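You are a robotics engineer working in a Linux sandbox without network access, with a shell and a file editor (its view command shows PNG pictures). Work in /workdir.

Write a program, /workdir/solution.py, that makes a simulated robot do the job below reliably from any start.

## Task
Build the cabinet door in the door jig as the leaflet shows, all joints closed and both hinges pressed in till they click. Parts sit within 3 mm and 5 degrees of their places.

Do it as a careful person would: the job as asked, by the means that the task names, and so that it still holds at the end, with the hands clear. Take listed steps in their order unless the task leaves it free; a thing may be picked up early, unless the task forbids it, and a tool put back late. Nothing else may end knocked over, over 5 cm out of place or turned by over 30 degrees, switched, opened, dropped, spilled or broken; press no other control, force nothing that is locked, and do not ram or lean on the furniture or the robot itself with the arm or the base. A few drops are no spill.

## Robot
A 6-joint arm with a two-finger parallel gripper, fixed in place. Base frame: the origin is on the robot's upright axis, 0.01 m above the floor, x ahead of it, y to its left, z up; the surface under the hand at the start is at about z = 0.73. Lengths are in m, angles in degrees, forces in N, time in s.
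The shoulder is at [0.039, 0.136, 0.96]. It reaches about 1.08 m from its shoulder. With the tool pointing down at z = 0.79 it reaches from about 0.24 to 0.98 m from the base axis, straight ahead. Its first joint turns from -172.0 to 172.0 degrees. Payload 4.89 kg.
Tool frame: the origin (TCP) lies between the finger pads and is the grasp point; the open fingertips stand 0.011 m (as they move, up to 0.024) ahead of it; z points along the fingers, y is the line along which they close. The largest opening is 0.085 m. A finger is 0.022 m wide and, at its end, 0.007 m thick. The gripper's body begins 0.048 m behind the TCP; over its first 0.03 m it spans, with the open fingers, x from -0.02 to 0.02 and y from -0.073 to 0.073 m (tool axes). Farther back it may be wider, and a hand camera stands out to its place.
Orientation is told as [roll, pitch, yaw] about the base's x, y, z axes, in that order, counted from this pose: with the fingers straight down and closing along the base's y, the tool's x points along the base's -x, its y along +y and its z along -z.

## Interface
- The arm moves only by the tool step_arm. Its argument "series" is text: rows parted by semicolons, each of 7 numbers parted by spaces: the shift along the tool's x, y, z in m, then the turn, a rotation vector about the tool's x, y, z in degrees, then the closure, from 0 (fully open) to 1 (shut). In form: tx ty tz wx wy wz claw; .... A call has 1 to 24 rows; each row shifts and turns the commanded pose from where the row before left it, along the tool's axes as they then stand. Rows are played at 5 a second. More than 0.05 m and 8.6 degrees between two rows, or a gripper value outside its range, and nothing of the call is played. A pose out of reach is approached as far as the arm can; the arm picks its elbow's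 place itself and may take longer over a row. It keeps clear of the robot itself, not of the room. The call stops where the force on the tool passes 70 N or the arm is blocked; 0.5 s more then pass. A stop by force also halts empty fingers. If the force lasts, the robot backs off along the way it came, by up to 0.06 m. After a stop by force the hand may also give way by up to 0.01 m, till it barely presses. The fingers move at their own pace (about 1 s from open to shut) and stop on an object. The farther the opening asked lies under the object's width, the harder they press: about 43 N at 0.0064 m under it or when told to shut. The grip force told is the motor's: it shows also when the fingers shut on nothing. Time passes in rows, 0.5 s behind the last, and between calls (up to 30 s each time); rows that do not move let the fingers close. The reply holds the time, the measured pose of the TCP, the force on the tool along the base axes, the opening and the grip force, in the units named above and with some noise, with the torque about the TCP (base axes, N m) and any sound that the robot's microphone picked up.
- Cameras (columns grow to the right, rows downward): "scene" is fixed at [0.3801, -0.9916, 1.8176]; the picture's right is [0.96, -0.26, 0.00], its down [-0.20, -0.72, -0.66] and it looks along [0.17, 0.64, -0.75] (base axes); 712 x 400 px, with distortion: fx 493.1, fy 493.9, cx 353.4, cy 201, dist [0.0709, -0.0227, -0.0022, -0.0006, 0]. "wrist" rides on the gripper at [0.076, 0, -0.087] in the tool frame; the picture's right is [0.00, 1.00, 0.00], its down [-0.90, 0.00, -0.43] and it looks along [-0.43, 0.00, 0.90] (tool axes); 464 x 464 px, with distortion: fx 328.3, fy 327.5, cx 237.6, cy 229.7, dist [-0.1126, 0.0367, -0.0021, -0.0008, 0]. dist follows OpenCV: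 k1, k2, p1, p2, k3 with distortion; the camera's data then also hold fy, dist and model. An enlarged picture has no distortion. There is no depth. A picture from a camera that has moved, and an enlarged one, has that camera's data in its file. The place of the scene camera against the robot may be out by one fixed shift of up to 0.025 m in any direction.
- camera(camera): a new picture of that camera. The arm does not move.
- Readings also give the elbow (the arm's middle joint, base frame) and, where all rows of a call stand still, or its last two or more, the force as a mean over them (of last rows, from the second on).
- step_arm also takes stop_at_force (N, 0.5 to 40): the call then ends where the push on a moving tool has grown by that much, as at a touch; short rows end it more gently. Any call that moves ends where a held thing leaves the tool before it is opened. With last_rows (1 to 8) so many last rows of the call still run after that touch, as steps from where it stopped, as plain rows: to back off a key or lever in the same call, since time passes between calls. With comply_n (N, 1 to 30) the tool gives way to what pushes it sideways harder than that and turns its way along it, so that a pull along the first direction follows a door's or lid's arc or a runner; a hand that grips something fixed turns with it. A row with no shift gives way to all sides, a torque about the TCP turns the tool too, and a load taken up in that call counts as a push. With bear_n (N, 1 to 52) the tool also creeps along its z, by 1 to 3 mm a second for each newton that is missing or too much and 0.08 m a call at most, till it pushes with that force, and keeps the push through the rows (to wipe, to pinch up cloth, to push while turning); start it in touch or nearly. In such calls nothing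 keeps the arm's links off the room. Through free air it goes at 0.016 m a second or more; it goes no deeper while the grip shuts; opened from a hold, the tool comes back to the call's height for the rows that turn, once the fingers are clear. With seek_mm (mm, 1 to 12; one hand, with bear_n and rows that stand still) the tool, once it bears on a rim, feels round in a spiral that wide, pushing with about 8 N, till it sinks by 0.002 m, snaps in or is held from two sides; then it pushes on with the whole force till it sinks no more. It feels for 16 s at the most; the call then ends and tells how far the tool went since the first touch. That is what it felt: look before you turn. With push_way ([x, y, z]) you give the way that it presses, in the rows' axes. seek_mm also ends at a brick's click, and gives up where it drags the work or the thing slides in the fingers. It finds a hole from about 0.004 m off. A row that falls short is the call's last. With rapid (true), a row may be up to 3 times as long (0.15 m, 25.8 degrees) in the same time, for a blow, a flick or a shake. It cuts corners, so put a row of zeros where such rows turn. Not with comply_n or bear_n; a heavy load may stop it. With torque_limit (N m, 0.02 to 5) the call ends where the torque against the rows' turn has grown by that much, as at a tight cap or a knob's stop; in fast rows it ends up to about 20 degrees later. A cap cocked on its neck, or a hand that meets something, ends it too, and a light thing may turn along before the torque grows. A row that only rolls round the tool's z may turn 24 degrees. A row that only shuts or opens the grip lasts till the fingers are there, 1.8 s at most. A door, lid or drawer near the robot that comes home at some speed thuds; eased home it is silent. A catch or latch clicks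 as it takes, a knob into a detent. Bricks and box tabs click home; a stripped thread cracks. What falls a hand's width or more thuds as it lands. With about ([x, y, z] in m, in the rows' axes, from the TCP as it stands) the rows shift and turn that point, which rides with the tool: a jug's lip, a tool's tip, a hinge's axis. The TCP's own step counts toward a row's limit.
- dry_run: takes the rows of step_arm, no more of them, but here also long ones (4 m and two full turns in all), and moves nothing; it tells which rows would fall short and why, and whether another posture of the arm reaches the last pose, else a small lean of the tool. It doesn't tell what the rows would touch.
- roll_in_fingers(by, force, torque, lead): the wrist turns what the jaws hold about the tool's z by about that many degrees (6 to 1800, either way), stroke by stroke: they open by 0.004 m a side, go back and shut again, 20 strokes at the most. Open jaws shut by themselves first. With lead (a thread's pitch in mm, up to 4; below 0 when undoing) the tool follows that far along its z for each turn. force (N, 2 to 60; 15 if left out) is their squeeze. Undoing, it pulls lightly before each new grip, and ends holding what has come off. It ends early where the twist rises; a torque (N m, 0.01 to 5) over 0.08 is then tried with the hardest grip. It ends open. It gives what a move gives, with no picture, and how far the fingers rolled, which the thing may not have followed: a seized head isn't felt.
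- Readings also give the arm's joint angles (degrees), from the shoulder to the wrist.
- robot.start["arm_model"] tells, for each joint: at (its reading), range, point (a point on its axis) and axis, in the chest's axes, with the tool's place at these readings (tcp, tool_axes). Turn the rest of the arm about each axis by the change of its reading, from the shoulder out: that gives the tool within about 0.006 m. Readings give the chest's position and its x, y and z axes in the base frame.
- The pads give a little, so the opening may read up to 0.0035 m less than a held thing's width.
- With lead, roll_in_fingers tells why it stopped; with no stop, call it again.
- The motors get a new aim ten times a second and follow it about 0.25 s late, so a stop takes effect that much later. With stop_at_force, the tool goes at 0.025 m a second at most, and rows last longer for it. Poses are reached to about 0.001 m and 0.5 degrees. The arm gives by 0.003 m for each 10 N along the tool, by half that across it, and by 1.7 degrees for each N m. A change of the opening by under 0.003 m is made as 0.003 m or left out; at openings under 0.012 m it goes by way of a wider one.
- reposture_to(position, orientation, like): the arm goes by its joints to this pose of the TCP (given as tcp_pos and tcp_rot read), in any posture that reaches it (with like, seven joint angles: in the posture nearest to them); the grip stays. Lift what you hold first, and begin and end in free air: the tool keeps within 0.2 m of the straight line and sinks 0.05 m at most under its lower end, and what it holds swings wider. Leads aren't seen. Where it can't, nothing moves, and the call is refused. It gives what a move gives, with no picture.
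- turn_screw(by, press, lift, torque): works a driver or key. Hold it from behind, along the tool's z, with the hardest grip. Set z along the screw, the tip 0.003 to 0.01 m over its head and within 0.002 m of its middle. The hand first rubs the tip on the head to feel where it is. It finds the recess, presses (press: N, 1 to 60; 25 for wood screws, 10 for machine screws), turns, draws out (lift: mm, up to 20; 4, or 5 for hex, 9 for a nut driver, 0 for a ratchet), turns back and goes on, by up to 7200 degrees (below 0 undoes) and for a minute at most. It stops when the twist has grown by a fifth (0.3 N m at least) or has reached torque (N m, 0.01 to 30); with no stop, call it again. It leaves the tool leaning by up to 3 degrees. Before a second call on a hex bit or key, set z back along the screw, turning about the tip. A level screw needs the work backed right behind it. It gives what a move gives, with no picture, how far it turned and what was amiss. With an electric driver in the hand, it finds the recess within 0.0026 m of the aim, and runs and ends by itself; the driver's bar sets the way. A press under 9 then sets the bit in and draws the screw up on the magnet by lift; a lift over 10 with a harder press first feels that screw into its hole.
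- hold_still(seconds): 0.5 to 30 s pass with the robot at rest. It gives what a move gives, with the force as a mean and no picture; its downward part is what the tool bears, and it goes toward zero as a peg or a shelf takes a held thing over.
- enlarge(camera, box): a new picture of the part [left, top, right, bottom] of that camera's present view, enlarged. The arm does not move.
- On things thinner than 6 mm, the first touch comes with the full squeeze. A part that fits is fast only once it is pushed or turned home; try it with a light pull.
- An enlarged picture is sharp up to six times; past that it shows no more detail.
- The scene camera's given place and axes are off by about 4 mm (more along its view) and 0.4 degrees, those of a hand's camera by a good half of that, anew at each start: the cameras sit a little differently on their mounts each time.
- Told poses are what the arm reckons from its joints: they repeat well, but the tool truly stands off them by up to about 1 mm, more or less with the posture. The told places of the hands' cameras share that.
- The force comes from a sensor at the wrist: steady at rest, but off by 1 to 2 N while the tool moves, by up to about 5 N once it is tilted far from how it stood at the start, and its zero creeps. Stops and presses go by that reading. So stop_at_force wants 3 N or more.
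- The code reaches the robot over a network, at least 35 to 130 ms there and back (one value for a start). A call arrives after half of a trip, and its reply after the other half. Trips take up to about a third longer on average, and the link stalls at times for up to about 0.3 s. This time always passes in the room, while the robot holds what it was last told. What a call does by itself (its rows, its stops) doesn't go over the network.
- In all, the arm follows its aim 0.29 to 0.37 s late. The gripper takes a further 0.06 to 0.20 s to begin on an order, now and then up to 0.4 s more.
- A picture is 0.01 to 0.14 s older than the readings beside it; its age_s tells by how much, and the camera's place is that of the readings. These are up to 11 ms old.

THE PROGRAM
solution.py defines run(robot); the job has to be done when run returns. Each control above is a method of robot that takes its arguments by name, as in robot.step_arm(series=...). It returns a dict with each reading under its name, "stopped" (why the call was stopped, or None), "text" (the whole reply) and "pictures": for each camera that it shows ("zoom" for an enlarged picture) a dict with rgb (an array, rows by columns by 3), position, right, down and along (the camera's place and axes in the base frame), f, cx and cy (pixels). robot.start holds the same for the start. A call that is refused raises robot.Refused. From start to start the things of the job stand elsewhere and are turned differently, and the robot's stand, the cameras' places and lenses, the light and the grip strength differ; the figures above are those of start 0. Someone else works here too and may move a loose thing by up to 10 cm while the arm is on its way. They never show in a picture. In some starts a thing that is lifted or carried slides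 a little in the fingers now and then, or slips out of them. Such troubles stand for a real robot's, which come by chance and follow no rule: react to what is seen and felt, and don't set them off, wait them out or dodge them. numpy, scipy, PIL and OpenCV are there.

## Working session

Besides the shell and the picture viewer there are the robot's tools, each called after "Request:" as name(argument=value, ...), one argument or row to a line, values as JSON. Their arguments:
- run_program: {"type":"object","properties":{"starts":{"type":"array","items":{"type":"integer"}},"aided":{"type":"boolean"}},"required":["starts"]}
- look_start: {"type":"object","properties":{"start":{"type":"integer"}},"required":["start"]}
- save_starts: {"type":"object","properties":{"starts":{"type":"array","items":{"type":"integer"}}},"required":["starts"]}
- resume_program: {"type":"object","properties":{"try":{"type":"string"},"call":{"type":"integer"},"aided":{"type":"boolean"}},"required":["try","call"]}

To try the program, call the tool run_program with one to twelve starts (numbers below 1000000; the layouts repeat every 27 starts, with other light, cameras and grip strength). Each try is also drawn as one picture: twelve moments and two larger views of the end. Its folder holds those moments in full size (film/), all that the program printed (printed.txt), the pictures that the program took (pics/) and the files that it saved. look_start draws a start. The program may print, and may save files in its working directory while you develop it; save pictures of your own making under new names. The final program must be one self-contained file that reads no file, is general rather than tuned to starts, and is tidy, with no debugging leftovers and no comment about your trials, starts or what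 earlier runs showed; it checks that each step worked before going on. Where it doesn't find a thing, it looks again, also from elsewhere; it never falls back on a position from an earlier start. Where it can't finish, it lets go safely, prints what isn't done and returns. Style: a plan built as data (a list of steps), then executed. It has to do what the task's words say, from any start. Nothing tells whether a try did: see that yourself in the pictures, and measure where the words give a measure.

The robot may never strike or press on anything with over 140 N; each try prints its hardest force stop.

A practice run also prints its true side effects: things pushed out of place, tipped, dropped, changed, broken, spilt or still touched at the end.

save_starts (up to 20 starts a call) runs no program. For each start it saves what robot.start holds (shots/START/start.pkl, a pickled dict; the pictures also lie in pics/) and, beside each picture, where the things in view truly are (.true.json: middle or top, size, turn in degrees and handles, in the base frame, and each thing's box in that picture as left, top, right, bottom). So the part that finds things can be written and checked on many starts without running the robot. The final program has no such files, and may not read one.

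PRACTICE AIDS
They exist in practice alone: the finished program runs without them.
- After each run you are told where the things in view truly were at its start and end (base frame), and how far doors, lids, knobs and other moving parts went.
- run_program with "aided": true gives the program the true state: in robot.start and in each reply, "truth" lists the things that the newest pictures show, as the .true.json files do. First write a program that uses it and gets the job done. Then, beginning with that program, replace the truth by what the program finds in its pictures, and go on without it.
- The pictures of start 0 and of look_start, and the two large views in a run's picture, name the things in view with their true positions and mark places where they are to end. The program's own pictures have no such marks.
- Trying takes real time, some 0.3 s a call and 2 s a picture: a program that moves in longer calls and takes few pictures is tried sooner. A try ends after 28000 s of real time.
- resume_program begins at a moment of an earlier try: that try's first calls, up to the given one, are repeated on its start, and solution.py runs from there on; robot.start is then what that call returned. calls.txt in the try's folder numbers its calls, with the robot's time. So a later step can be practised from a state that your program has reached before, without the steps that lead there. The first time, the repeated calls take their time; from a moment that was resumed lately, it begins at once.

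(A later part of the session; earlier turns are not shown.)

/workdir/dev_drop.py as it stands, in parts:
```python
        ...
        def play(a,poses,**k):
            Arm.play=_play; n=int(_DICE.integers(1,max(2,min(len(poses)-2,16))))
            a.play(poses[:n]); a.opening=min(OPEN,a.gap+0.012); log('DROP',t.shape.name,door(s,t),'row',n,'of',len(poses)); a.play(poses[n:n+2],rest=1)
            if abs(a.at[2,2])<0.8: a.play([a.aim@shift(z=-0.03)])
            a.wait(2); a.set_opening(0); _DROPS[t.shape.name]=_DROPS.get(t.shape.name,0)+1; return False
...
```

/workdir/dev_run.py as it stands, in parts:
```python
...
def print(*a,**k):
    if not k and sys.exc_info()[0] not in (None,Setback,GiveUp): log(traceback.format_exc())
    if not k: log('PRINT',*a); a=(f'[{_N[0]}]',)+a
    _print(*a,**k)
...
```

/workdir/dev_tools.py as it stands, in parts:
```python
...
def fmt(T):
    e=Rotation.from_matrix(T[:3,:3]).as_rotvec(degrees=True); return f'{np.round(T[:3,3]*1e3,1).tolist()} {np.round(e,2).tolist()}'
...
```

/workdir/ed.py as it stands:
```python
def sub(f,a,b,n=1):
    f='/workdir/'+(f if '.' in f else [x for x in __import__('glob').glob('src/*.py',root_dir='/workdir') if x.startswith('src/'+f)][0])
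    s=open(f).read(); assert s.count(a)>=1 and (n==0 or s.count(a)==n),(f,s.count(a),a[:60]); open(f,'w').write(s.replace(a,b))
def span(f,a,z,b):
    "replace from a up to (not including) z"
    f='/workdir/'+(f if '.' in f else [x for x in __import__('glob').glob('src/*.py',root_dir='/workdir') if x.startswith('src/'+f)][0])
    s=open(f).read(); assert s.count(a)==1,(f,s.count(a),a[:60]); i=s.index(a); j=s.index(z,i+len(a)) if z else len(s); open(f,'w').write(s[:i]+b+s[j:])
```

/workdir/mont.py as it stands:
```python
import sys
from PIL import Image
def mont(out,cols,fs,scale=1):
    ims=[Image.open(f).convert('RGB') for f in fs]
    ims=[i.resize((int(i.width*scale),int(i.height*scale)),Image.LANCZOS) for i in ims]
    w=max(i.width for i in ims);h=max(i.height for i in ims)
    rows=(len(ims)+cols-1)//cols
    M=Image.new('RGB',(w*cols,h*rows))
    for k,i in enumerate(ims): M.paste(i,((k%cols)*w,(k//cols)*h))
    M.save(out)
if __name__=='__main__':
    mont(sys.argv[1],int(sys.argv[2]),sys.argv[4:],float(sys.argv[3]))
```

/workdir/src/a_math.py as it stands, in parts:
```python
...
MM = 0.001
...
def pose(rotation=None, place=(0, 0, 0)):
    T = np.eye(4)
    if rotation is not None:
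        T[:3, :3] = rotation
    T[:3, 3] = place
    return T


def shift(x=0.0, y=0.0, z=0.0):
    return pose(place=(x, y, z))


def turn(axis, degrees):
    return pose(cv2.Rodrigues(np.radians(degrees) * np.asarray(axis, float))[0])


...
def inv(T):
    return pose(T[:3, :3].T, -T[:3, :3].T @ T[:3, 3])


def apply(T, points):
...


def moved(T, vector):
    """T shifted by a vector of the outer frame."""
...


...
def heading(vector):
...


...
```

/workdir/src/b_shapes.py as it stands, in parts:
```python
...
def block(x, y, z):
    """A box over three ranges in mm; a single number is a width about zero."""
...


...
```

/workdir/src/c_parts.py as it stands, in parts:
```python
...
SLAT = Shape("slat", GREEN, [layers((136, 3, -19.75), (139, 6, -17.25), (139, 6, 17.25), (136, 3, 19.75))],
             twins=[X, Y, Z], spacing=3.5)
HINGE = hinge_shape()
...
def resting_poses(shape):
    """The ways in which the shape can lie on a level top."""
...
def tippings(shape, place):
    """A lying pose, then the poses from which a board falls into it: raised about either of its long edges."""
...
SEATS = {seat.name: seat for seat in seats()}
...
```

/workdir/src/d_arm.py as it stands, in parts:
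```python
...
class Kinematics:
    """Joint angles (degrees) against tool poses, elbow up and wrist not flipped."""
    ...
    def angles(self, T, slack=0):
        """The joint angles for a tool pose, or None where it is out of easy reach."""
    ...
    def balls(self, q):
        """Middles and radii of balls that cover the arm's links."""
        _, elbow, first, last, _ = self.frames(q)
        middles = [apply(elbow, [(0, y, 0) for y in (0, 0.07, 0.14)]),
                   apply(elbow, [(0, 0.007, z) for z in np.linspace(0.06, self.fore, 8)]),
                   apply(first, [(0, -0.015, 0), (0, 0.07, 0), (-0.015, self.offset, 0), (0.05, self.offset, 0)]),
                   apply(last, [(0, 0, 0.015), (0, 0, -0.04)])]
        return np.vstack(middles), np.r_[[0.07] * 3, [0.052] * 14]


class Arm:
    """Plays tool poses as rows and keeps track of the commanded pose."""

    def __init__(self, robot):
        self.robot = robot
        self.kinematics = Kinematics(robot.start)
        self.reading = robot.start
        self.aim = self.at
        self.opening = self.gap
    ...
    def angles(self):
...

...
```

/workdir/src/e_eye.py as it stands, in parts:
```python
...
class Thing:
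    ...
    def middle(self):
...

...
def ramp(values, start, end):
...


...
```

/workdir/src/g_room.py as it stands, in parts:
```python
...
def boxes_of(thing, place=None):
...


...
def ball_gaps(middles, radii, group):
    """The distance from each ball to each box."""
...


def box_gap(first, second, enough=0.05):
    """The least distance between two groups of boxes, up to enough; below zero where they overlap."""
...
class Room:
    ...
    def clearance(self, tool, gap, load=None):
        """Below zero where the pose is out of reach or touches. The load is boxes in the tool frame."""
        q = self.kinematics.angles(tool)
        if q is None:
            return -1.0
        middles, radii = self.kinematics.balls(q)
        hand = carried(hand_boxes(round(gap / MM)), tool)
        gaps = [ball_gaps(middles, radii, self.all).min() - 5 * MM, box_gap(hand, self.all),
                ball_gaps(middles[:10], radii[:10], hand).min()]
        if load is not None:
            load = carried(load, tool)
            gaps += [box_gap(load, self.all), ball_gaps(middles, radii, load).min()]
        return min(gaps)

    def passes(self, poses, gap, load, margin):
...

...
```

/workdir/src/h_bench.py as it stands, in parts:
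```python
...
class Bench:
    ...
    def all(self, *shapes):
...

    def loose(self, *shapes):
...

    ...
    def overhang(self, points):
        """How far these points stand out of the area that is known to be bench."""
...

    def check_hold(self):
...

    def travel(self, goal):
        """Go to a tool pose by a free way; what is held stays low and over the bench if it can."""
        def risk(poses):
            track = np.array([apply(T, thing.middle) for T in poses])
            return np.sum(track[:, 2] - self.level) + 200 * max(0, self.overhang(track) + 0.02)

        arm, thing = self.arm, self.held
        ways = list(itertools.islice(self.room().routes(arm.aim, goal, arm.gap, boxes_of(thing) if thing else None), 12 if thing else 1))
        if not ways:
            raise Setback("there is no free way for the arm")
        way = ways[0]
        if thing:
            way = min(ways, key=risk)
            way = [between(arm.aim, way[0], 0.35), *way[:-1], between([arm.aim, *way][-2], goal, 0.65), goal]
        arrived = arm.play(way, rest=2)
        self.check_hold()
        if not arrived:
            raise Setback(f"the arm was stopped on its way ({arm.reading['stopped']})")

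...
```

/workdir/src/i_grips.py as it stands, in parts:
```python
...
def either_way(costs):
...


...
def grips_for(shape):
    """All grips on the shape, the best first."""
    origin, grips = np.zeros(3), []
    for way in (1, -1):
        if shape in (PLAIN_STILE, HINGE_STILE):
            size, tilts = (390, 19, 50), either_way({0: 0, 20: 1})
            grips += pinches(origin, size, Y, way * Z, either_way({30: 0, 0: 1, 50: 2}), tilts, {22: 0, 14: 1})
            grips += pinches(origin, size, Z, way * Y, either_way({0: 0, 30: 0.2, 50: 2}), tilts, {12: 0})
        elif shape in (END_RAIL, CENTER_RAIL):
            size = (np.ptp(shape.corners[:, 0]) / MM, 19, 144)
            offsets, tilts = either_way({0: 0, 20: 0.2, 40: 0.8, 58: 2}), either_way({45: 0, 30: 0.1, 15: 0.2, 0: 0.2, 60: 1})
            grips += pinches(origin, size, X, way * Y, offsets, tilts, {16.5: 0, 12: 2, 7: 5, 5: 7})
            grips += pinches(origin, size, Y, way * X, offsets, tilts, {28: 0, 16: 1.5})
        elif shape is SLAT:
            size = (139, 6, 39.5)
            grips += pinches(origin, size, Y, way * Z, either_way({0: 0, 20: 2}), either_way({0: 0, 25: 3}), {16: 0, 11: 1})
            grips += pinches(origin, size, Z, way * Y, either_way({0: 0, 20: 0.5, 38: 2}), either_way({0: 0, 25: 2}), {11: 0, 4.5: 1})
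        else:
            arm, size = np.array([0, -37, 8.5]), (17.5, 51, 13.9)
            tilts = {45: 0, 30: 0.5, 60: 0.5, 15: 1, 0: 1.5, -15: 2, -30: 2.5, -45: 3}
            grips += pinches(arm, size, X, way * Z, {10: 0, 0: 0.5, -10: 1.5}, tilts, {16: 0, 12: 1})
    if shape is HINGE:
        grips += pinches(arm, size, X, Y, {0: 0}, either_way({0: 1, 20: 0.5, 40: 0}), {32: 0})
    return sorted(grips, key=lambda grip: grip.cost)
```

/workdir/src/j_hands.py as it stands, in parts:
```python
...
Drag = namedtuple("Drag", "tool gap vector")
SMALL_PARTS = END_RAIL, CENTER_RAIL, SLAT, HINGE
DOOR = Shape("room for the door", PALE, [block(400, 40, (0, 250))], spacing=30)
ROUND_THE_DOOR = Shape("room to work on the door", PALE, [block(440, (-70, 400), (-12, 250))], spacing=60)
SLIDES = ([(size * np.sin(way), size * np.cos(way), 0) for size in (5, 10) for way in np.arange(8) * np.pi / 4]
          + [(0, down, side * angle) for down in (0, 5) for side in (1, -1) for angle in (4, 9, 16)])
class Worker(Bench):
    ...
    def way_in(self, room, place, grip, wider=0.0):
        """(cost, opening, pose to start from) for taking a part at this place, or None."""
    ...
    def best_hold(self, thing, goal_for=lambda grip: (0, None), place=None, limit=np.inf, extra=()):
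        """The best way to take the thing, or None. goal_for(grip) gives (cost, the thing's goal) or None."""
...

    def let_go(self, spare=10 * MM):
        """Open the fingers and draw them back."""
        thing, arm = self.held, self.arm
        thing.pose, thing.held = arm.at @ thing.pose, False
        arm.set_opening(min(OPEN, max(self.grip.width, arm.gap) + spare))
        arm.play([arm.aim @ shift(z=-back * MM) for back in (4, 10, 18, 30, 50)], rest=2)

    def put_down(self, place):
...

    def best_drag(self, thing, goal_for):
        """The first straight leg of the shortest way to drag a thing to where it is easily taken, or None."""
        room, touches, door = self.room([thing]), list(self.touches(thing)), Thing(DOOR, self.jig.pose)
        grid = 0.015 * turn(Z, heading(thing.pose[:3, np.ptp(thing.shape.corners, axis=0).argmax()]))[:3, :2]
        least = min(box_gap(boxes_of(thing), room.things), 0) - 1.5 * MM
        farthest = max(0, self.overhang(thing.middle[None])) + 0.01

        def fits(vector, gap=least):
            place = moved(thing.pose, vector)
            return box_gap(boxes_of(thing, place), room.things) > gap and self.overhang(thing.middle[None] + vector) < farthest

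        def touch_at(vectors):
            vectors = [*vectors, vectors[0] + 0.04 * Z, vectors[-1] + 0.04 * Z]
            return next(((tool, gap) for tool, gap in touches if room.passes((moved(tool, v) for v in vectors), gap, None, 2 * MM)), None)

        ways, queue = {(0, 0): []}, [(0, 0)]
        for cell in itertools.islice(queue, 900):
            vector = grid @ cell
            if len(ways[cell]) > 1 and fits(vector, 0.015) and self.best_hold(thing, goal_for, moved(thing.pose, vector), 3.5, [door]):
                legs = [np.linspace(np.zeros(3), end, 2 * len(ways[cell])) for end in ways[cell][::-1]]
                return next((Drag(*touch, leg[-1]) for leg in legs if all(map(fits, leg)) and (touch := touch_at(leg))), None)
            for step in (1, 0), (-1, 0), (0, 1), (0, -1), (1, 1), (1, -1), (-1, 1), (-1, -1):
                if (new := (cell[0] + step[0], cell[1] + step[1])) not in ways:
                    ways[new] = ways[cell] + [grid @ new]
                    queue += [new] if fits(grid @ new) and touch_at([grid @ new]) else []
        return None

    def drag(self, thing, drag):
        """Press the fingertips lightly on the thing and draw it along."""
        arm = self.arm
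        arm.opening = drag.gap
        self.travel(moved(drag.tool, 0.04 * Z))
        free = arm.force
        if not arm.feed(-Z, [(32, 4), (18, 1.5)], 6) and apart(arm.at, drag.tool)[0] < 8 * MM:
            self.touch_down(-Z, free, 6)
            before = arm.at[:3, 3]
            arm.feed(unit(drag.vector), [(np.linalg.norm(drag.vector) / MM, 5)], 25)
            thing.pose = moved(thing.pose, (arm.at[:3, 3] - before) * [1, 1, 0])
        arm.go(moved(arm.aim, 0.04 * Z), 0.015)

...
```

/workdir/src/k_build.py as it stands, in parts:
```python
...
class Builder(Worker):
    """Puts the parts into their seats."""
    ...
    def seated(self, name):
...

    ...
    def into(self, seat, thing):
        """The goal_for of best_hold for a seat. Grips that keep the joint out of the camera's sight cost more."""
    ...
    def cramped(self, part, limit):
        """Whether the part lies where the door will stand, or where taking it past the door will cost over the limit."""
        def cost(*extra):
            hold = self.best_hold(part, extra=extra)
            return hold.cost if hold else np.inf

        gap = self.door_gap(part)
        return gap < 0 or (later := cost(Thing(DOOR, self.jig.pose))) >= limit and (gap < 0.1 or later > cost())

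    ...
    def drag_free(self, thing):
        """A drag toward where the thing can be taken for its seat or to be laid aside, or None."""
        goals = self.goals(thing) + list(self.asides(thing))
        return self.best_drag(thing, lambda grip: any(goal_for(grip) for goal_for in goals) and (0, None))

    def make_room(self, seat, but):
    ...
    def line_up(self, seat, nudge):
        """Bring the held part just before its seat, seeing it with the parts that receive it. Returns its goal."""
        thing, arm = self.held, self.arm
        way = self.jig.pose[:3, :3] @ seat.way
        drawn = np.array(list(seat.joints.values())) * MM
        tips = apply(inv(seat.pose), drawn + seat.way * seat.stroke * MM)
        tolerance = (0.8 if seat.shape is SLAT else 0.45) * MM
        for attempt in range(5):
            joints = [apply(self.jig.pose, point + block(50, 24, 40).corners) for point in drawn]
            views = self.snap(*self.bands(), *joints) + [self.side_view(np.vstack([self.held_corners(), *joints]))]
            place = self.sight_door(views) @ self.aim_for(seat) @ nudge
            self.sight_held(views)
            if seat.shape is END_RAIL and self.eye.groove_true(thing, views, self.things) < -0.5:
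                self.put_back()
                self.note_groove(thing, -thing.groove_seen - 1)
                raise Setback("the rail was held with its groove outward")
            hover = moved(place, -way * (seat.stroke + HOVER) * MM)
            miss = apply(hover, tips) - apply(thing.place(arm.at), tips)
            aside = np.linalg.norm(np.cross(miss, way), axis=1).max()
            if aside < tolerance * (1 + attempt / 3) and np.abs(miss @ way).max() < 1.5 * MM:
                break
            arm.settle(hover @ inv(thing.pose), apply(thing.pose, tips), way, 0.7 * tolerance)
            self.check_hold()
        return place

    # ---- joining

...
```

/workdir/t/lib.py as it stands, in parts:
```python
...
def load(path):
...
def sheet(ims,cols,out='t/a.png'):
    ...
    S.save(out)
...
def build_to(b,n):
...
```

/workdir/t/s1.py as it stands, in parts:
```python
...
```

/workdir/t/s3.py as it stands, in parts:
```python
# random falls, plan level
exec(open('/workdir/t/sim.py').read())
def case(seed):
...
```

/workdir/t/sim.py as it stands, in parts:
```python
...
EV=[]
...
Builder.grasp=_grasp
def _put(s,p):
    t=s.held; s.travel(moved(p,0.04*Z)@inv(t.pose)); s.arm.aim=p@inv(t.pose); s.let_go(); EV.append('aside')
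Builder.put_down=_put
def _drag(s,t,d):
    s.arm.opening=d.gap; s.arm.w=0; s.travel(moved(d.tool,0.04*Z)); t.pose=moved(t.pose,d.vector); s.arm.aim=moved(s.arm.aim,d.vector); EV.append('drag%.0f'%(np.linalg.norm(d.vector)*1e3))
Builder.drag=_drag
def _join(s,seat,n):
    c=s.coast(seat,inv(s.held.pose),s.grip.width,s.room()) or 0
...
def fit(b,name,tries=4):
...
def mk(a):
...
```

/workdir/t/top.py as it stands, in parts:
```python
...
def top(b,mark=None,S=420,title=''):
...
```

View /workdir/t/a.png

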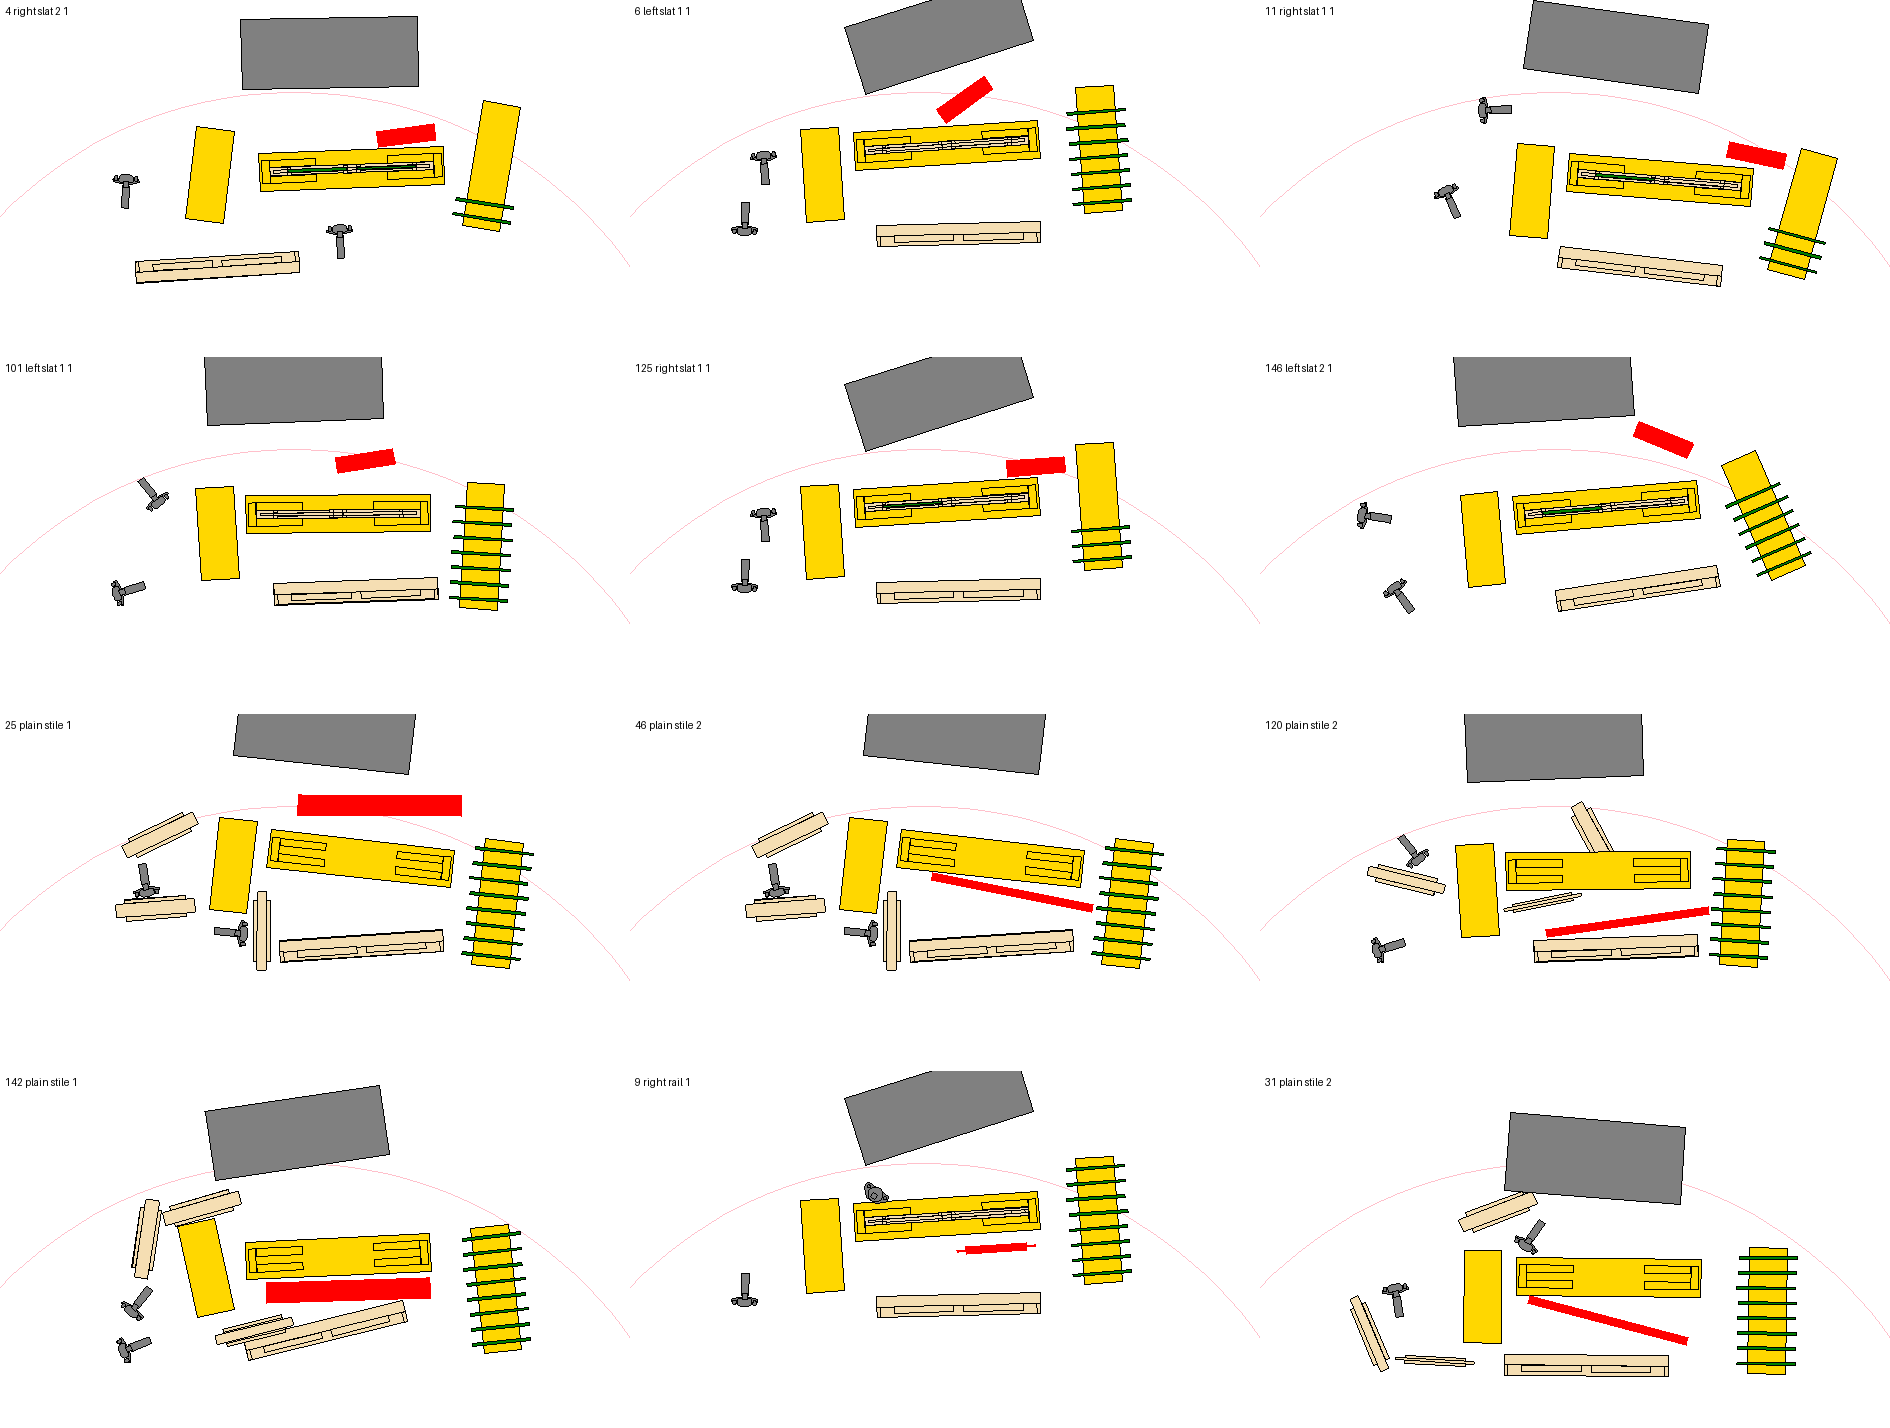

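```bash
cd /workdir && cat > /tmp/e.py <<'E'
from ed import *
span('j','    def best_drag(self','    def drag(self','''    def best_drag(self, thing, goal_for):
        """The first straight leg of the shortest way to drag a thing to where it is most easily taken, or None."""
        room, touches = self.room([thing]), list(self.touches(thing))
        grid = 0.013 * turn(Z, heading(thing.pose[:3, np.ptp(thing.shape.corners, axis=0).argmax()]))[:3, :2]
        least = min(box_gap(boxes_of(thing), room.things), 0) - 1.5 * MM
        farthest = max(0, self.overhang(thing.middle[None])) + 0.01

        def fits(vector, gap=least):
            place = moved(thing.pose, vector)
            return box_gap(boxes_of(thing, place), room.things) > gap and self.overhang(thing.middle[None] + vector) < farthest

        def touch_at(vectors):
            vectors = [*vectors, vectors[0] + 0.04 * Z, vectors[-1] + 0.04 * Z]
            return next(((tool, gap) for tool, gap in touches if room.passes((moved(tool, v) for v in vectors), gap, None, 2 * MM)), None)

        def ways():
            known, queue = {(0, 0): []}, [(0, 0)]
            for cell, step in ((cell, step) for cell in queue for step in GRID_STEPS):
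                if (new := (cell[0] + step[0], cell[1] + step[1])) not in known:
                    known[new] = known[cell] + [grid @ new]
                    if fits(grid @ new) and touch_at([grid @ new]):
                        queue.append(new)
                        yield known[new]

        best, limit = [], np.inf
        for way in itertools.islice(ways(), 700):
            hold = self.best_hold(thing, goal_for, moved(thing.pose, way[-1]), limit)
            if (cost := (hold.cost if hold else 15) + 3 * (not fits(way[-1], 0.015))) < limit:
                best, limit = way, cost - 0.5
            if limit < 3:
                break
        legs = [np.linspace(np.zeros(3), end, 2 * len(best)) for end in best[::-1]]
        return next((Drag(*touch, leg[-1]) for leg in legs if all(map(fits, leg)) and (touch := touch_at(leg))), None)

''')
sub('j','SLIDES = (','GRID_STEPS = (1, 0), (-1, 0), (0, 1), (0, -1), (1, 1), (1, -1), (-1, 1), (-1, -1)\nSLIDES = (')
sub('k','''        """A drag toward where the thing can be taken for its seat or to be laid aside, or None."""
''','''        """A drag toward where the thing can be taken for its seat or to be laid aside, or None."""
        if self.laid_aside.count(thing) > 12:
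            return None
''')
E
PYTHONPATH=. python3 /tmp/e.py
cat > /tmp/d3.py <<'E'
import sys; A=list(map(int,sys.argv[1:])); sys.argv=sys.argv[:1]
exec(open('/workdir/t/s3.py').read())
_t=Builder.travel
def tr(s,g):
    try: _t(s,g)
    except Setback:
        r=s.room(); L=boxes_of(s.held) if s.held else None; K=s.arm.kinematics
        print('  from',fmt(s.arm.aim),K.angles(s.arm.aim,20),round(r.clearance(s.arm.aim,s.arm.gap,L),4),'\n  to',fmt(g),K.angles(g,20),round(r.clearance(g,s.arm.gap,L),4),s.target and s.target.name); raise
Builder.travel=tr
for s in A:
    b,t,seat,a,k=case(s); EV.clear(); t0=time.time()
    for name in [x.name for x in SEATS.values() if x.shape is t.shape and not b.seated(x.name)]:
        if not (ok:=fit(b,name,3)) or t.seat: break
    print(s,ok,t.shape.name,'%.0fs'%(time.time()-t0),' '.join(EV)[-150:],flush=True)
E
(python3 /tmp/d3.py 4 6 11 101 125 146 25 142 > /tmp/o1.txt 2>&1 &); python3 /tmp/d3.py 9 10 137 31 106 119 46 120 5; sleep 100; cat /tmp/o1.txt
```

```text
  from [288.7, -326.0, 1077.5] [0.0, 180.0, 0.16] [-74.618 -15.454 112.769  97.218  89.973 -74.618] 0.05 
  to [906.6, 181.0, 871.1] [115.23, -115.23, 22.4] [  9.118  66.083  28.368  90.788 111.708 -80.179] 0.0258 None
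9 False end rail 9s !there is no free way for the arm
  from [934.9, 194.7, 842.3] [-135.54, -85.21, -36.32] [ -3.389  57.678  55.878 125.912  62.444 115.338] 0.0302 
  to [698.6, 17.1, 788.2] [-31.34, 109.14, -109.14] [  9.6    76.506  84.598 251.103 157.555 -90.   ] -0.057 None
10 False end rail 15s er 3 !there is no free way for the arm
  from [732.3, 278.4, 836.8] [-29.69, 132.3, 12.3] [  7.694  40.81  110.142 194.579  77.654 -12.643] 0.0201 
  to [750.4, 298.7, 784.3] [-36.81, 104.96, -104.96] [ 31.502  91.563  40.781 222.343 172.854 -90.   ] -1.0 None
137 False end rail 7s er 2 !there is no free way for the arm
  from [598.5, -157.5, 837.0] [-109.89, 142.56, 0.0] [ -30.135   22.675  111.502  134.177   90.    -105.388] 0.0183 
  to [562.4, -174.7, 779.2] [-68.99, 69.74, -69.74] None -1.0 None
31 False plain stile 9s ch 2 aside ps 8 !there is no free way for the arm
  from [623.8, -54.9, 837.0] [134.61, 119.5, -0.0] [-19.262  23.25  110.589 133.839  90.     77.544] 0.023 
  to [562.4, -139.7, 779.2] [-68.99, 69.74, -69.74] None -1.0 None
106 False plain stile 9s ch 2 aside ps 8 !there is no free way for the arm
  from [756.2, -79.6, 851.3] [-136.49, 117.35, 0.0] [ -17.549   36.858   84.966  121.824   90.    -116.174] 0.0222 
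  to [669.7, -106.7, 793.5] [-71.01, 66.51, -66.51] [-38.613  73.153 113.064 276.217  47.637 -90.   ] -1.0 None
119 False hinge stile 4s hs 8 !there is no free way for the arm
46 False plain stile 55s drag18 drag13 drag13 drag13 drag13 drag13 cr 5 aside drag13 drag13 drag13 drag13 drag13 drag13 drag13 !the plain stile cannot be gripped as it lies
120 False plain stile 43s er 0 aside drag18 drag13 drag13 drag13 drag13 drag13 drag13 drag13 drag13 drag13 drag13 drag13 drag13 !the plain stile cannot be gripped as it lies
Still running in the background as job /tmp/bash_jobs.1000/2841d7cab492 (pid 9340).
```

```bash
cd /workdir && pkill -f d3.py; cat /tmp/o1.txt; python3 - <<'E'
s=open('/workdir/t/sim.py').read()
s=s.replace("t=s.held; s.travel(moved(p,0.04*Z)@inv(t.pose)); s.arm.aim=p@inv(t.pose); s.let_go(); EV.append('aside')","t=s.held; room=s.room(); r=next((T for T in tippings(t.shape,p) if s.way_in(room,T,s.grip)),p); s.travel(moved(r,0.04*Z)@inv(t.pose)); s.arm.aim=r@inv(t.pose); s.let_go(); t.pose=p; EV.append('aside' if r is p else 'tipped')")
s=s.replace("t.pose=moved(t.pose,d.vector); s.arm.aim=moved(s.arm.aim,d.vector);","t.pose=moved(t.pose,d.vector); s.arm.aim=moved(s.arm.aim,d.vector)\n    if t.shape is HINGE and abs(t.pose[2,0])>.5: t.pose=shift(*t.pose[:2,3],s.level)@turn(Z,heading(t.pose[:3,1])-heading(resting_poses(HINGE)[2][:3,1]))@resting_poses(HINGE)[2]\n   ")
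open('/workdir/t/sim.py','w').write(s)
E
sed -n 20,26p t/sim.py | cut -c1-150
```

```text
4 True slat 54s ss 0 ss 0 drag363 drag47 ss 3
6 False slat 36s ss 0 ss 1 ss 0 ss 0 ss 0 ss 0 ss 1 ss 0 ss 0 !the slat cannot be gripped as it lies
11 False slat 167s ss 1 ss 0 ss 0 drag13 drag13 drag13 drag13 drag13 drag13 drag13 drag13 drag13 drag13 drag13 drag13 drag13 !the slat cannot be gripped as it lies
101 False slat 62s ss 1 ss 0 ss 0 ss 0 ss 1 ss 0 ss 0 !the slat cannot be gripped as it lies
125 False slat 90s ss 1 ss 0 ss 0 drag18 FEWSTANDS !the slat cannot be gripped as it lies
146 False slat 27s ss 0 ss 2 ss 0 ss 0 ss 0 ss 1 ss 0 ss 0 !the slat cannot be gripped as it lies
25 True plain stile 8s drag13 ps 2 !the plain stile was set down to be gripped anew ps 2
142 True plain stile 35s er 7 aside drag65 ps 4 !the plain stile was set down to be gripped anew ps 0
def _drag(s,t,d):
    s.arm.opening=d.gap; s.arm.w=0; s.travel(moved(d.tool,0.04*Z)); t.pose=moved(t.pose,d.vector); s.arm.aim=moved(s.arm.aim,d.vector)
    if t.shape is HINGE and abs(t.pose[2,0])>.5: t.pose=shift(*t.pose[:2,3],s.level)@turn(Z,heading(t.pose[:3,1])-heading(resting_poses(HINGE)[2][:3,1
    EV.append('drag%.0f'%(np.linalg.norm(d.vector)*1e3))
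Builder.drag=_drag
def _join(s,seat,n):
    c=s.coast(seat,inv(s.held.pose),s.grip.width,s.room()) or 0
```

```bash
cd /workdir && cat > /tmp/d4.py <<'E'
exec(open('/workdir/t/sim.py').read())
for a in (2,7):
    b=mk(a); build_to(b,6); K=b.arm.kinematics
    print(a,fmt(b.jig.pose),K.hand,K.wrist,K.offset,K.low,K.high)
    t=b.loose(SLAT)[0]; R=resting_poses(SLAT)[1]; room=b.room([t]); gf=b.into(SEATS['left slat 3'],t)
    for y in (150,130,115,100,85,70):
        row=''
        for yaw in (0,45):
          for x in range(-250,260,25):
            t.pose=b.jig.pose@shift(x*MM,y*MM,-12*MM)@turn(Z,yaw)@R
            if box_gap(boxes_of(t),room.things)<0: row+='#'; continue
            h=b.best_hold(t,gf); row+= '%d'%min(9,h.cost) if h else 'h' if b.best_hold(t) else 't' if any(room.passes([T,moved(T,.04*Z)],g,None,2*MM) for T,g in b.touches(t)) else '.'
          row+='   '
        print('%4d'%y,row)
E
python3 /tmp/d4.py
```

```text
2 [771.3, -251.5, 743.5] [-0.0, 0.0, -94.57] 0.24204411000000003 0.09999187 0.13399118000000002 [-166.  -91.   14.   15.   22. -173.] [166. 108. 150. 269. 158. 173.]
 150 35tt...t..t.........t   3113ttttt2tttt....ttt   
 130 3ttttttttt..t.tt...tt   3358tttttttttttt.tttt   
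 115 5ttttttttttttt..t..tt   ##3556ttttttttttttttt   
 100 7ttttttttttttttttt.tt   #####################   
  85 tttttt3tt55tt5tt5t.tt   #####################   
  70 ###ttttttttttttttt.tt   #####################   Traceback (most recent call last):
  File "/tmp/d4.py", line 3, in <module>
    b=mk(a); build_to(b,6); K=b.arm.kinematics
  File "<string>", line 48, in mk
  File "<string>", line 82, in mk
TypeError: 'numpy.ndarray' object is not callable
```

```bash
cd /workdir && cat > /tmp/e.py <<'E'
from ed import *
span('d','        middles = [apply(elbow, [(0, y, 0)','class Arm:','''        links = [(elbow, (0, 0, 0), (0, 0.14, 0), 3), (elbow, (0, 0.007, 0.06), (0, 0.007, self.fore - 0.03), 9),
                 (first, (0, -0.02, 0), (0, 0.1, 0), 5), (first, (-0.025, self.offset, 0), (0.07, self.offset, 0), 4),
                 (last, (0, 0, 0.025), (0, 0, -0.065), 4)]
        middles = np.vstack([apply(frame, np.linspace(*run)) for frame, *run in links])
        return middles, np.r_[[0.07] * 3, 0.052, [0.044] * 21]


''')
E
PYTHONPATH=. python3 /tmp/e.py; grep -n "balls" src/e_eye.py src/h_bench.py; grep -n "class SideView" -A28 src/e_eye.py
cat > /tmp/d5.py <<'E'
exec(open('/workdir/t/lib.py').read())
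from PIL import ImageDraw
S=pickle.load(open('shots/0/start.pkl','rb')); K=Kinematics(S); p=S['pictures']['scene']; b=mk(0); C=b.side_camera
M,Rr=K.balls(np.delete(S['joint angles'],2)); L=apply(inv(C),M)
uv=cv2.projectPoints(L,np.zeros(3),np.zeros(3),np.array([[p['f'],0,p['cx']],[0,p['fy'],p['cy']],[0,0,1]]),np.array(p['dist']))[0][:,0]
k=5; im=Image.fromarray(p['rgb']).resize((712*k,400*k),Image.BICUBIC); d=ImageDraw.Draw(im)
for (u,v),l,r in zip(uv,L,Rr): q=p['f']*r/l[2]*k; d.ellipse([u*k-q,v*k-q,u*k+q,v*k+q],outline='red')
im.crop((int(uv[:,0].min()*k-200),0,int(uv[:,0].max()*k+200),int(uv[:,1].max()*k+250))).save('t/a.png')
E
python3 /tmp/d5.py
```

```text
src/e_eye.py:101:    def __init__(self, picture, stand, gap, camera, tool, balls):
src/e_eye.py:105:        robot += [apply(back, middle) + radius * disc for middle, radius in zip(*balls)]
src/h_bench.py:129:                        self.side_camera, arm.at, arm.kinematics.balls(arm.angles))
98:class SideView(View):
99-    """A view of the fixed camera, less the arm and the hand."""
100-
101-    def __init__(self, picture, stand, gap, camera, tool, balls):
102-        super().__init__(picture, stand, camera, tool)
103-        back, disc = inv(camera), np.array(ring(0, 0, 0, 2))[:, [0, 2, 1]]
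104-        robot = [apply(back @ tool, solid.corners) for solid in hand_solids(round(gap / MM))]
105-        robot += [apply(back, middle) + radius * disc for middle, radius in zip(*balls)]
106-        self.mask(self.beside(robot) == 0, 2 + self.f * 0.002)
107-
108-
109-class Eye:
110-    """Fits things to views. It also learns how the camera truly sits on its mount."""
111-
112-    def __init__(self):
113-        self.mount = np.eye(4)
114-
115-    def camera(self, view):
116-        return view.told @ self.mount if isinstance(view, HandView) else view.told
117-
118-    def relative(self, view, thing):
119-        """The thing's pose in the camera's frame."""
120-        return inv(self.camera(view)) @ thing.place(view.tool)
121-
122-    def unhidden(self, view, thing, points, scene):
123-        """Which of the thing's points are in the picture and behind nothing of the scene."""
124-        camera = self.camera(view)
125-        eye, points = camera[:3, 3], apply(thing.place(view.tool), points)
126-        local = apply(inv(camera), points)
```

View /workdir/t/a.png

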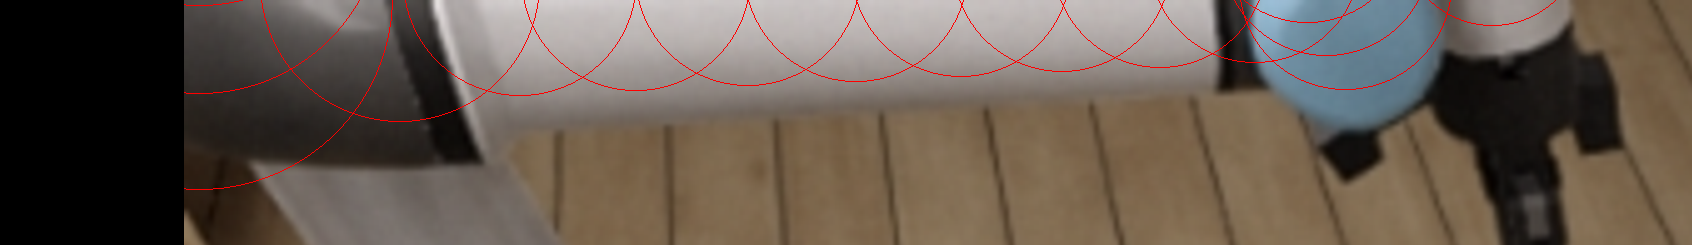

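```bash
cd /workdir && cat > /tmp/e.py <<'E'
from ed import *
sub('e','apply(back, middle) + radius * disc','apply(back, middle) + (radius + 8 * MM) * disc')
sub('g','ball_gaps(middles[:10], radii[:10], hand).min()]','ball_gaps(middles[:12], radii[:12], hand).min() - 8 * MM]')
sub('g','ball_gaps(middles, radii, load).min()]','ball_gaps(middles, radii, load).min() - 8 * MM]')
sub('h','''            return np.sum(track[:, 2] - self.level) + 200 * max(0, self.overhang(track) + 0.02)''','''            behind = ramp(apply(inv(self.jig.pose), track)[:, 1], -0.07, 0.03)
            return np.sum((track[:, 2] - self.level) * (1 + 3 * behind)) + 200 * max(0, self.overhang(track) + 0.02)''')
sub('h','what is held stays low and over the bench if it can.','what is held stays low, over the bench and before the jig if it can.')
E
PYTHONPATH=. python3 /tmp/e.py; sed -i 's/; R=resting/; RR=resting/; s/@R$/@RR/' /tmp/d4.py; python3 /tmp/d4.py
```

```text
2 [771.3, -251.5, 743.5] [-0.0, 0.0, -94.57] 0.24204411000000003 0.09999187 0.13399118000000002 [-166.  -91.   14.   15.   22. -173.] [166. 108. 150. 269. 158. 173.]
 150 111133ttt3113t.ttt.tt   11113ttt121t5ttt..ttt   
 130 35ttttttttttttttt..tt   31333ttt3313tttttt3tt   
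 115 5tttttttttttttttttttt   ##3356tt3t3tttt33tttt   
 100 7ttttttt5t35ttt1ttttt   #####################   
  85 ttttt5333555533335ttt   #####################   
  70 ###tttttttttttttttttt   #####################   
7 [853.8, -54.3, 755.9] [-0.0, 0.01, -86.25] 0.24205928000000002 0.09999252000000002 0.13399004 [-166.  -91.   14.   15.   22. -173.] [166. 108. 150. 269. 158. 173.]
 150 ############ttttt..tt   t.#############...ttt   
 130 #########t.tttttt.tt#   tt#########3ttttttttt   
 115 ######tttt.ttttttttt#   #########t3tttt3t3ttt   
 100 #######ttttttttttttt#   #####################   
  85 ########555753335ttt#   #####################   
  70 ########tttttttttttt#   #####################   
```

```bash
cd /workdir && cat > /tmp/e.py <<'E'
from ed import *
sub('i','either_way({0: 0, 25: 2}), {11: 0, 4.5: 1})','either_way({0: 0, 12: 1, 25: 2}), {11: 0, 4.5: 1})')
E
PYTHONPATH=. python3 /tmp/e.py
cat > /tmp/d6.py <<'E'
exec(open('/workdir/t/sim.py').read()); exec(open('/workdir/t/top.py').read())
_t=Builder.travel; TR=[]
def tr(s,g):
    t=s.held; a=s.arm.aim; _t(s,g)
    if t: TR.append((t.shape.colour,np.array([apply(T,t.middle) for T in [a]+s.arm.track])))
Builder.travel=tr; ims=[]
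for a in map(int,sys.argv[2:]):
    b=mk(a); im=top(b,title=str(a)); TR.clear(); EV.clear(); t0=time.time()
    for name in list(SEATS)[1:]:
        if not fit(b,name): break
    print(a,'%.0fs'%(time.time()-t0),' '.join(EV),[len(P) for c,P in TR])
    d=ImageDraw.Draw(im)
    for c,P in TR:
        for p in P: u,v=(0.7-p[1])*420,(1.2-p[0])*420; d.ellipse([u-1.5,v-1.5,u+1.5,v+1.5],fill=['brown','','lime','blue'][c])
    ims.append(im)
sheet(ims,3,sys.argv[1])
E
(python3 /tmp/d6.py t/b.png 2 5 7 > /tmp/o1.txt 2>&1 &); python3 /tmp/d6.py t/c.png 12 14 16; sleep 20; cat /tmp/o1.txt | tail -5; python3 mont.py t/a.png 1 1 t/b.png t/c.png
```

```text
12 60s er 6 aside ps 0 cr 0 er 0 er 3 ss 0 ss 1 ss 0 ss 0 ss 0 ss 0 ss 1 ss 0 ss 0 ss 0 hs 0 ch 0 ch 1 [26, 8, 41, 36, 29, 38, 34, 34, 36, 36, 36, 36, 33, 37, 59, 33]
14 31s er 0 aside ps 0 cr 0 er 0 er 0 ss 0 ss 3 ss 0 ss 0 ss 0 ss 0 ss 1 ss 0 ss 0 ss 0 hs 0 ch 0 ch 1 [19, 33, 32, 25, 26, 42, 22, 21, 22, 16, 19, 17, 38, 21, 22, 20]
16 44s cr 0 aside ch 4 aside ch 4 aside ps 0 cr 0 er 0 er 1 ss 0 ss 1 ss 0 ss 0 ss 0 ss 0 ss 1 ss 0 ss 0 ss 0 hs 0 ch 4 ch 0 [62, 21, 26, 33, 34, 30, 29, 22, 21, 24, 20, 18, 19, 16, 17, 20, 20, 16]
    
  File "solution.py", line 1264, in cost
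    if self.arm.gap < OPEN - 2 * MM:
    
TypeError: unsupported operand type(s) for -: 'float' and 'NoneType'
```

```bash
cd /workdir && head -3 /tmp/o1.txt; cat > /tmp/d7.py <<'E'
exec(open('/workdir/t/sim.py').read())
b=mk(7); print(fmt(b.arm.aim),b.arm.angles)
_p=Arm.play
def pl(a,poses,**k):
    if a.kinematics.angles(poses[-1],20) is None: print(fmt(poses[-1]),[f.name for f in traceback.extract_stack()][-6:],EV)
    return _p(a,poses,**k)
Arm.play=lambda a,p,rest=0,**k:pl(a,p,**k)
for name in list(SEATS)[1:]:
    if not fit(b,name): break
E
python3 /tmp/d7.py 2>&1 | head -4
```

```text
2 46s ps 0 er 2 aside cr 2 er 0 er 0 ss 0 ss 1 ss 0 ss 0 ss 0 ss 0 ss 1 ss 0 ss 0 ss 0 hs 0 ch 1 ch 2 [33, 45, 42, 26, 42, 25, 23, 20, 23, 18, 16, 18, 18, 21, 14, 31]
5 37s er 0 aside ps 0 cr 1 er 0 er 0 ss 0 ss 1 ss 0 ss 0 ss 0 ss 0 ss 1 ss 0 ss 0 ss 0 hs 0 ch 1 ch 2 [19, 9, 28, 35, 28, 37, 37, 35, 35, 38, 34, 35, 35, 21, 21, 49]
Traceback (most recent call last):
[288.7, -326.0, 1077.5] [0.0, 180.0, 0.16] [-74.618 -15.454 112.769  97.218  89.973 -74.618]
[785.4, -246.4, 849.8] [167.86, 5.49, -61.1] ['install', 'fetch', '_put', 'let_go', '<lambda>', 'pl'] ['ch 0']
Traceback (most recent call last):
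  File "/tmp/d7.py", line 9, in <module>
```

View /workdir/t/c.png

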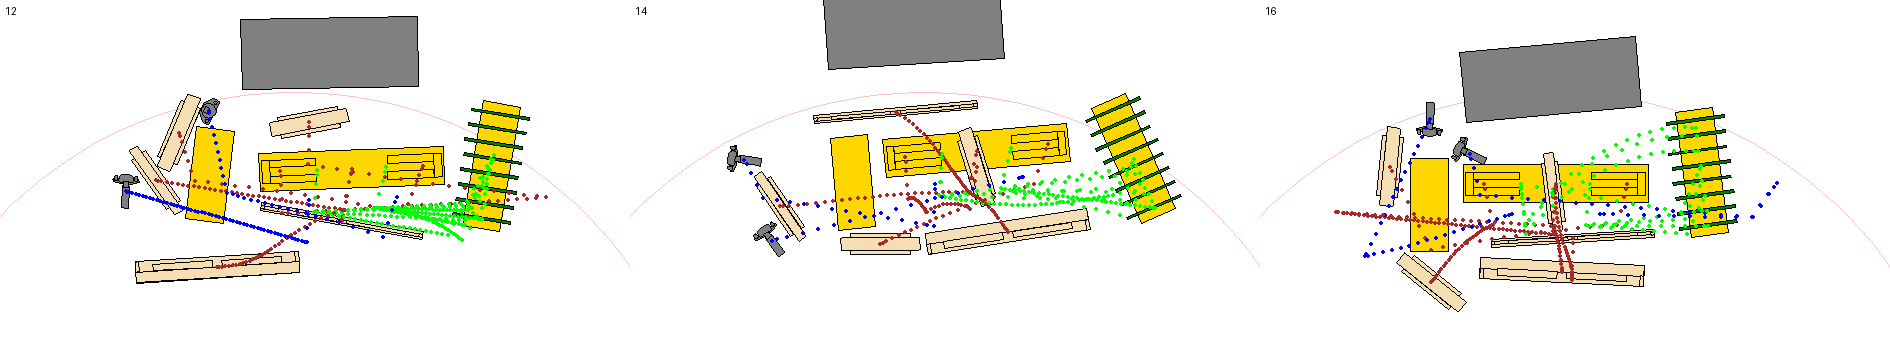

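```bash
cd /workdir && cat > /tmp/e.py <<'E'
from ed import *
sub('j','''    def let_go(self, spare=10 * MM):
        """Open the fingers and draw them back."""''','''    def let_go(self, spare=10 * MM, upward=False):
        """Open the fingers and draw them back, or up."""''')
sub('j','''        arm.play([arm.aim @ shift(z=-back * MM) for back in (4, 10, 18, 30, 50)], rest=2)
''','''        way = Z if upward else -arm.aim[:3, 2]
        arm.play([moved(arm.aim, way * length * MM) for length in (4, 10, 18, 30, 50)], rest=2)
''')
sub('j','''        self.check_hold()
        self.let_go()
        if release is not place:''','''        self.check_hold()
        blocked = not room.passes([arm.aim @ shift(z=-back) for back in (0.025, 0.05)], arm.gap + 10 * MM, None, 0)
        self.let_go(upward=blocked and abs(arm.aim[2, 1]) < 0.3)
        if release is not place:''')
E
PYTHONPATH=. python3 /tmp/e.py
(timeout 1500 python3 t/s3.py 200 260 > /tmp/mc1.txt 2>&1 &) ; timeout 570 python3 t/s1.py 7 8 0 1 3 4 6 9 10 11 13 15 2>&1 | grep -v "^  " | sed 's/ss [0-9] //g'
```

```text
Traceback (most recent call last):
TypeError: unsupported operand type(s) for -: 'float' and 'NoneType'
```

```bash
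cd /workdir && pkill -f s3.py; python3 - <<'E'
s=open('/workdir/t/sim.py').read()
i=s.index('def _put(s,p):'); j=s.index('Builder.put_down=_put')
s=s[:i]+'''Builder.sight_held=lambda *a:None; Builder.side_view=lambda *a:None
def _feed(a,way,legs,force): a.aim=moved(a.aim,way*min(16 if force==5 else 1e9,sum(l for l,_ in legs))*MM); return False
Arm.feed=_feed
def _put(s,p,f=Builder.put_down): f(s,p); EV.append('aside')
'''+s[j:]
open('/workdir/t/sim.py','w').write(s)
E
(timeout 2500 python3 t/s3.py 200 280 > /tmp/mc1.txt 2>&1 &) ; timeout 570 python3 t/s1.py 7 8 0 1 3 4 6 9 10 11 13 15 2>&1 | grep -v "^  " | sed 's/ss [0-9] //g'
```

```text
7 52s ch 0 aside er 9 aside ps 0 cr 0 er 5 er 3 rack 11 rack 0 hs 0 ch 1 ch 1 
8 39s ps 0 cr 2 er 2 er 2 rack 6 rack 0 hs 0 ch 3 ch 2 
0 60s er 7 aside ps 0 cr 5 er 0 er 3 hs 0 ch 0 ch 2 
1 77s er 0 aside ps 0 cr 9 aside cr 0 er 0 ch 4 aside er 2 hs 0 ch 1 ch 2 
3 39s er 0 aside ps 0 cr 0 er 0 er 0 rack 7 rack 0 hs 0 ch 1 ch 2 
4 52s er 0 aside er 0 aside ps 0 cr 0 er 0 er 0 rack 12 rack 0 hs 0 ch 1 ch 0 
6 30s er 0 aside ps 0 cr 0 er 0 er 2 rack 9 rack 0 hs 0 ch 0 ch 1 
9 36s ps 0 cr 0 er 0 er 0 hs 0 ch 1 ch 2 
10 44s cr 0 aside er 6 aside ps 0 cr 0 er 1 er 0 hs 0 ch 2 ch 2 
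11 50s er 0 aside cr 0 aside er 2 aside ps 0 cr 0 er 0 er 0 hs 0 ch 4 ch 2 
13 70s er 0 aside er 6 aside ps 0 cr 4 er 0 er 0 aside er 0 rack 5 rack 0 hs 0 ch 4 ch 3 aside ch 0 
```

```bash
cd /workdir && cat > /tmp/e.py <<'E'
from ed import *
sub('j','block(400, 40, (0, 250))','block(400, 40, (0, 265))')
sub('k','(gap < 0.1 or later > cost())','(gap < 0.1 or later > cost() + 3)')
E
PYTHONPATH=. python3 /tmp/e.py; timeout 570 python3 t/s1.py 0 7 9 12 15 16 2>&1 | grep -v "^  " | sed 's/ss [0-9] //g'; grep -c OK /tmp/mc1.txt; grep FAIL /tmp/mc1.txt | cut -c1-200
```

```text
0 61s er 7 aside ps 0 cr 5 er 0 er 3 hs 0 ch 0 ch 2 
7 54s ch 0 aside er 9 aside ps 0 cr 0 er 5 er 3 rack 11 rack 0 hs 0 ch 1 ch 1 
9 42s ch 2 aside ps 0 cr 0 er 0 er 0 hs 0 ch 1 ch 2 
12 70s ch 0 aside er 6 aside ps 0 cr 0 er 0 er 3 rack 10 rack 0 hs 0 ch 0 ch 0 
15 43s er 1 aside ps 0 cr 0 er 0 er 0 aside er 0 hs 0 ch 2 ch 2 
16 48s cr 0 aside ch 4 aside ch 4 aside ps 0 cr 0 er 0 er 1 rack 2 rack 0 hs 0 ch 4 ch 0 
53
215 FAIL LEFT 14 plain stile 2 [-32.0, 113.0] 0.96 93s er 0 aside drag13 drag13 drag13 drag13 drag13 drag13 drag13 drag13 drag13 drag13 drag13 drag13 drag13 !the plain stile cannot be gripped as it li
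221 FAIL LEFT 6 end rail 0 [-381.0, 120.0] 0.92 7s er 3 !there is no free way for the arm
225 FAIL LEFT 14 slat 1 [-97.0, 143.0] 0.98 38s ss 0 ss 2 ss 0 ss 0 ss 1 ss 0 ss 0 !the slat cannot be gripped as it lies
241 FAIL LEFT 7 slat 1 [285.0, 132.0] 1.06 73s ss 0 ss 1 ss 0 ss 0 ss 0 ss 0 ss 1 ss 0 ss 0 drag104 !the slat cannot be gripped as it lies
```

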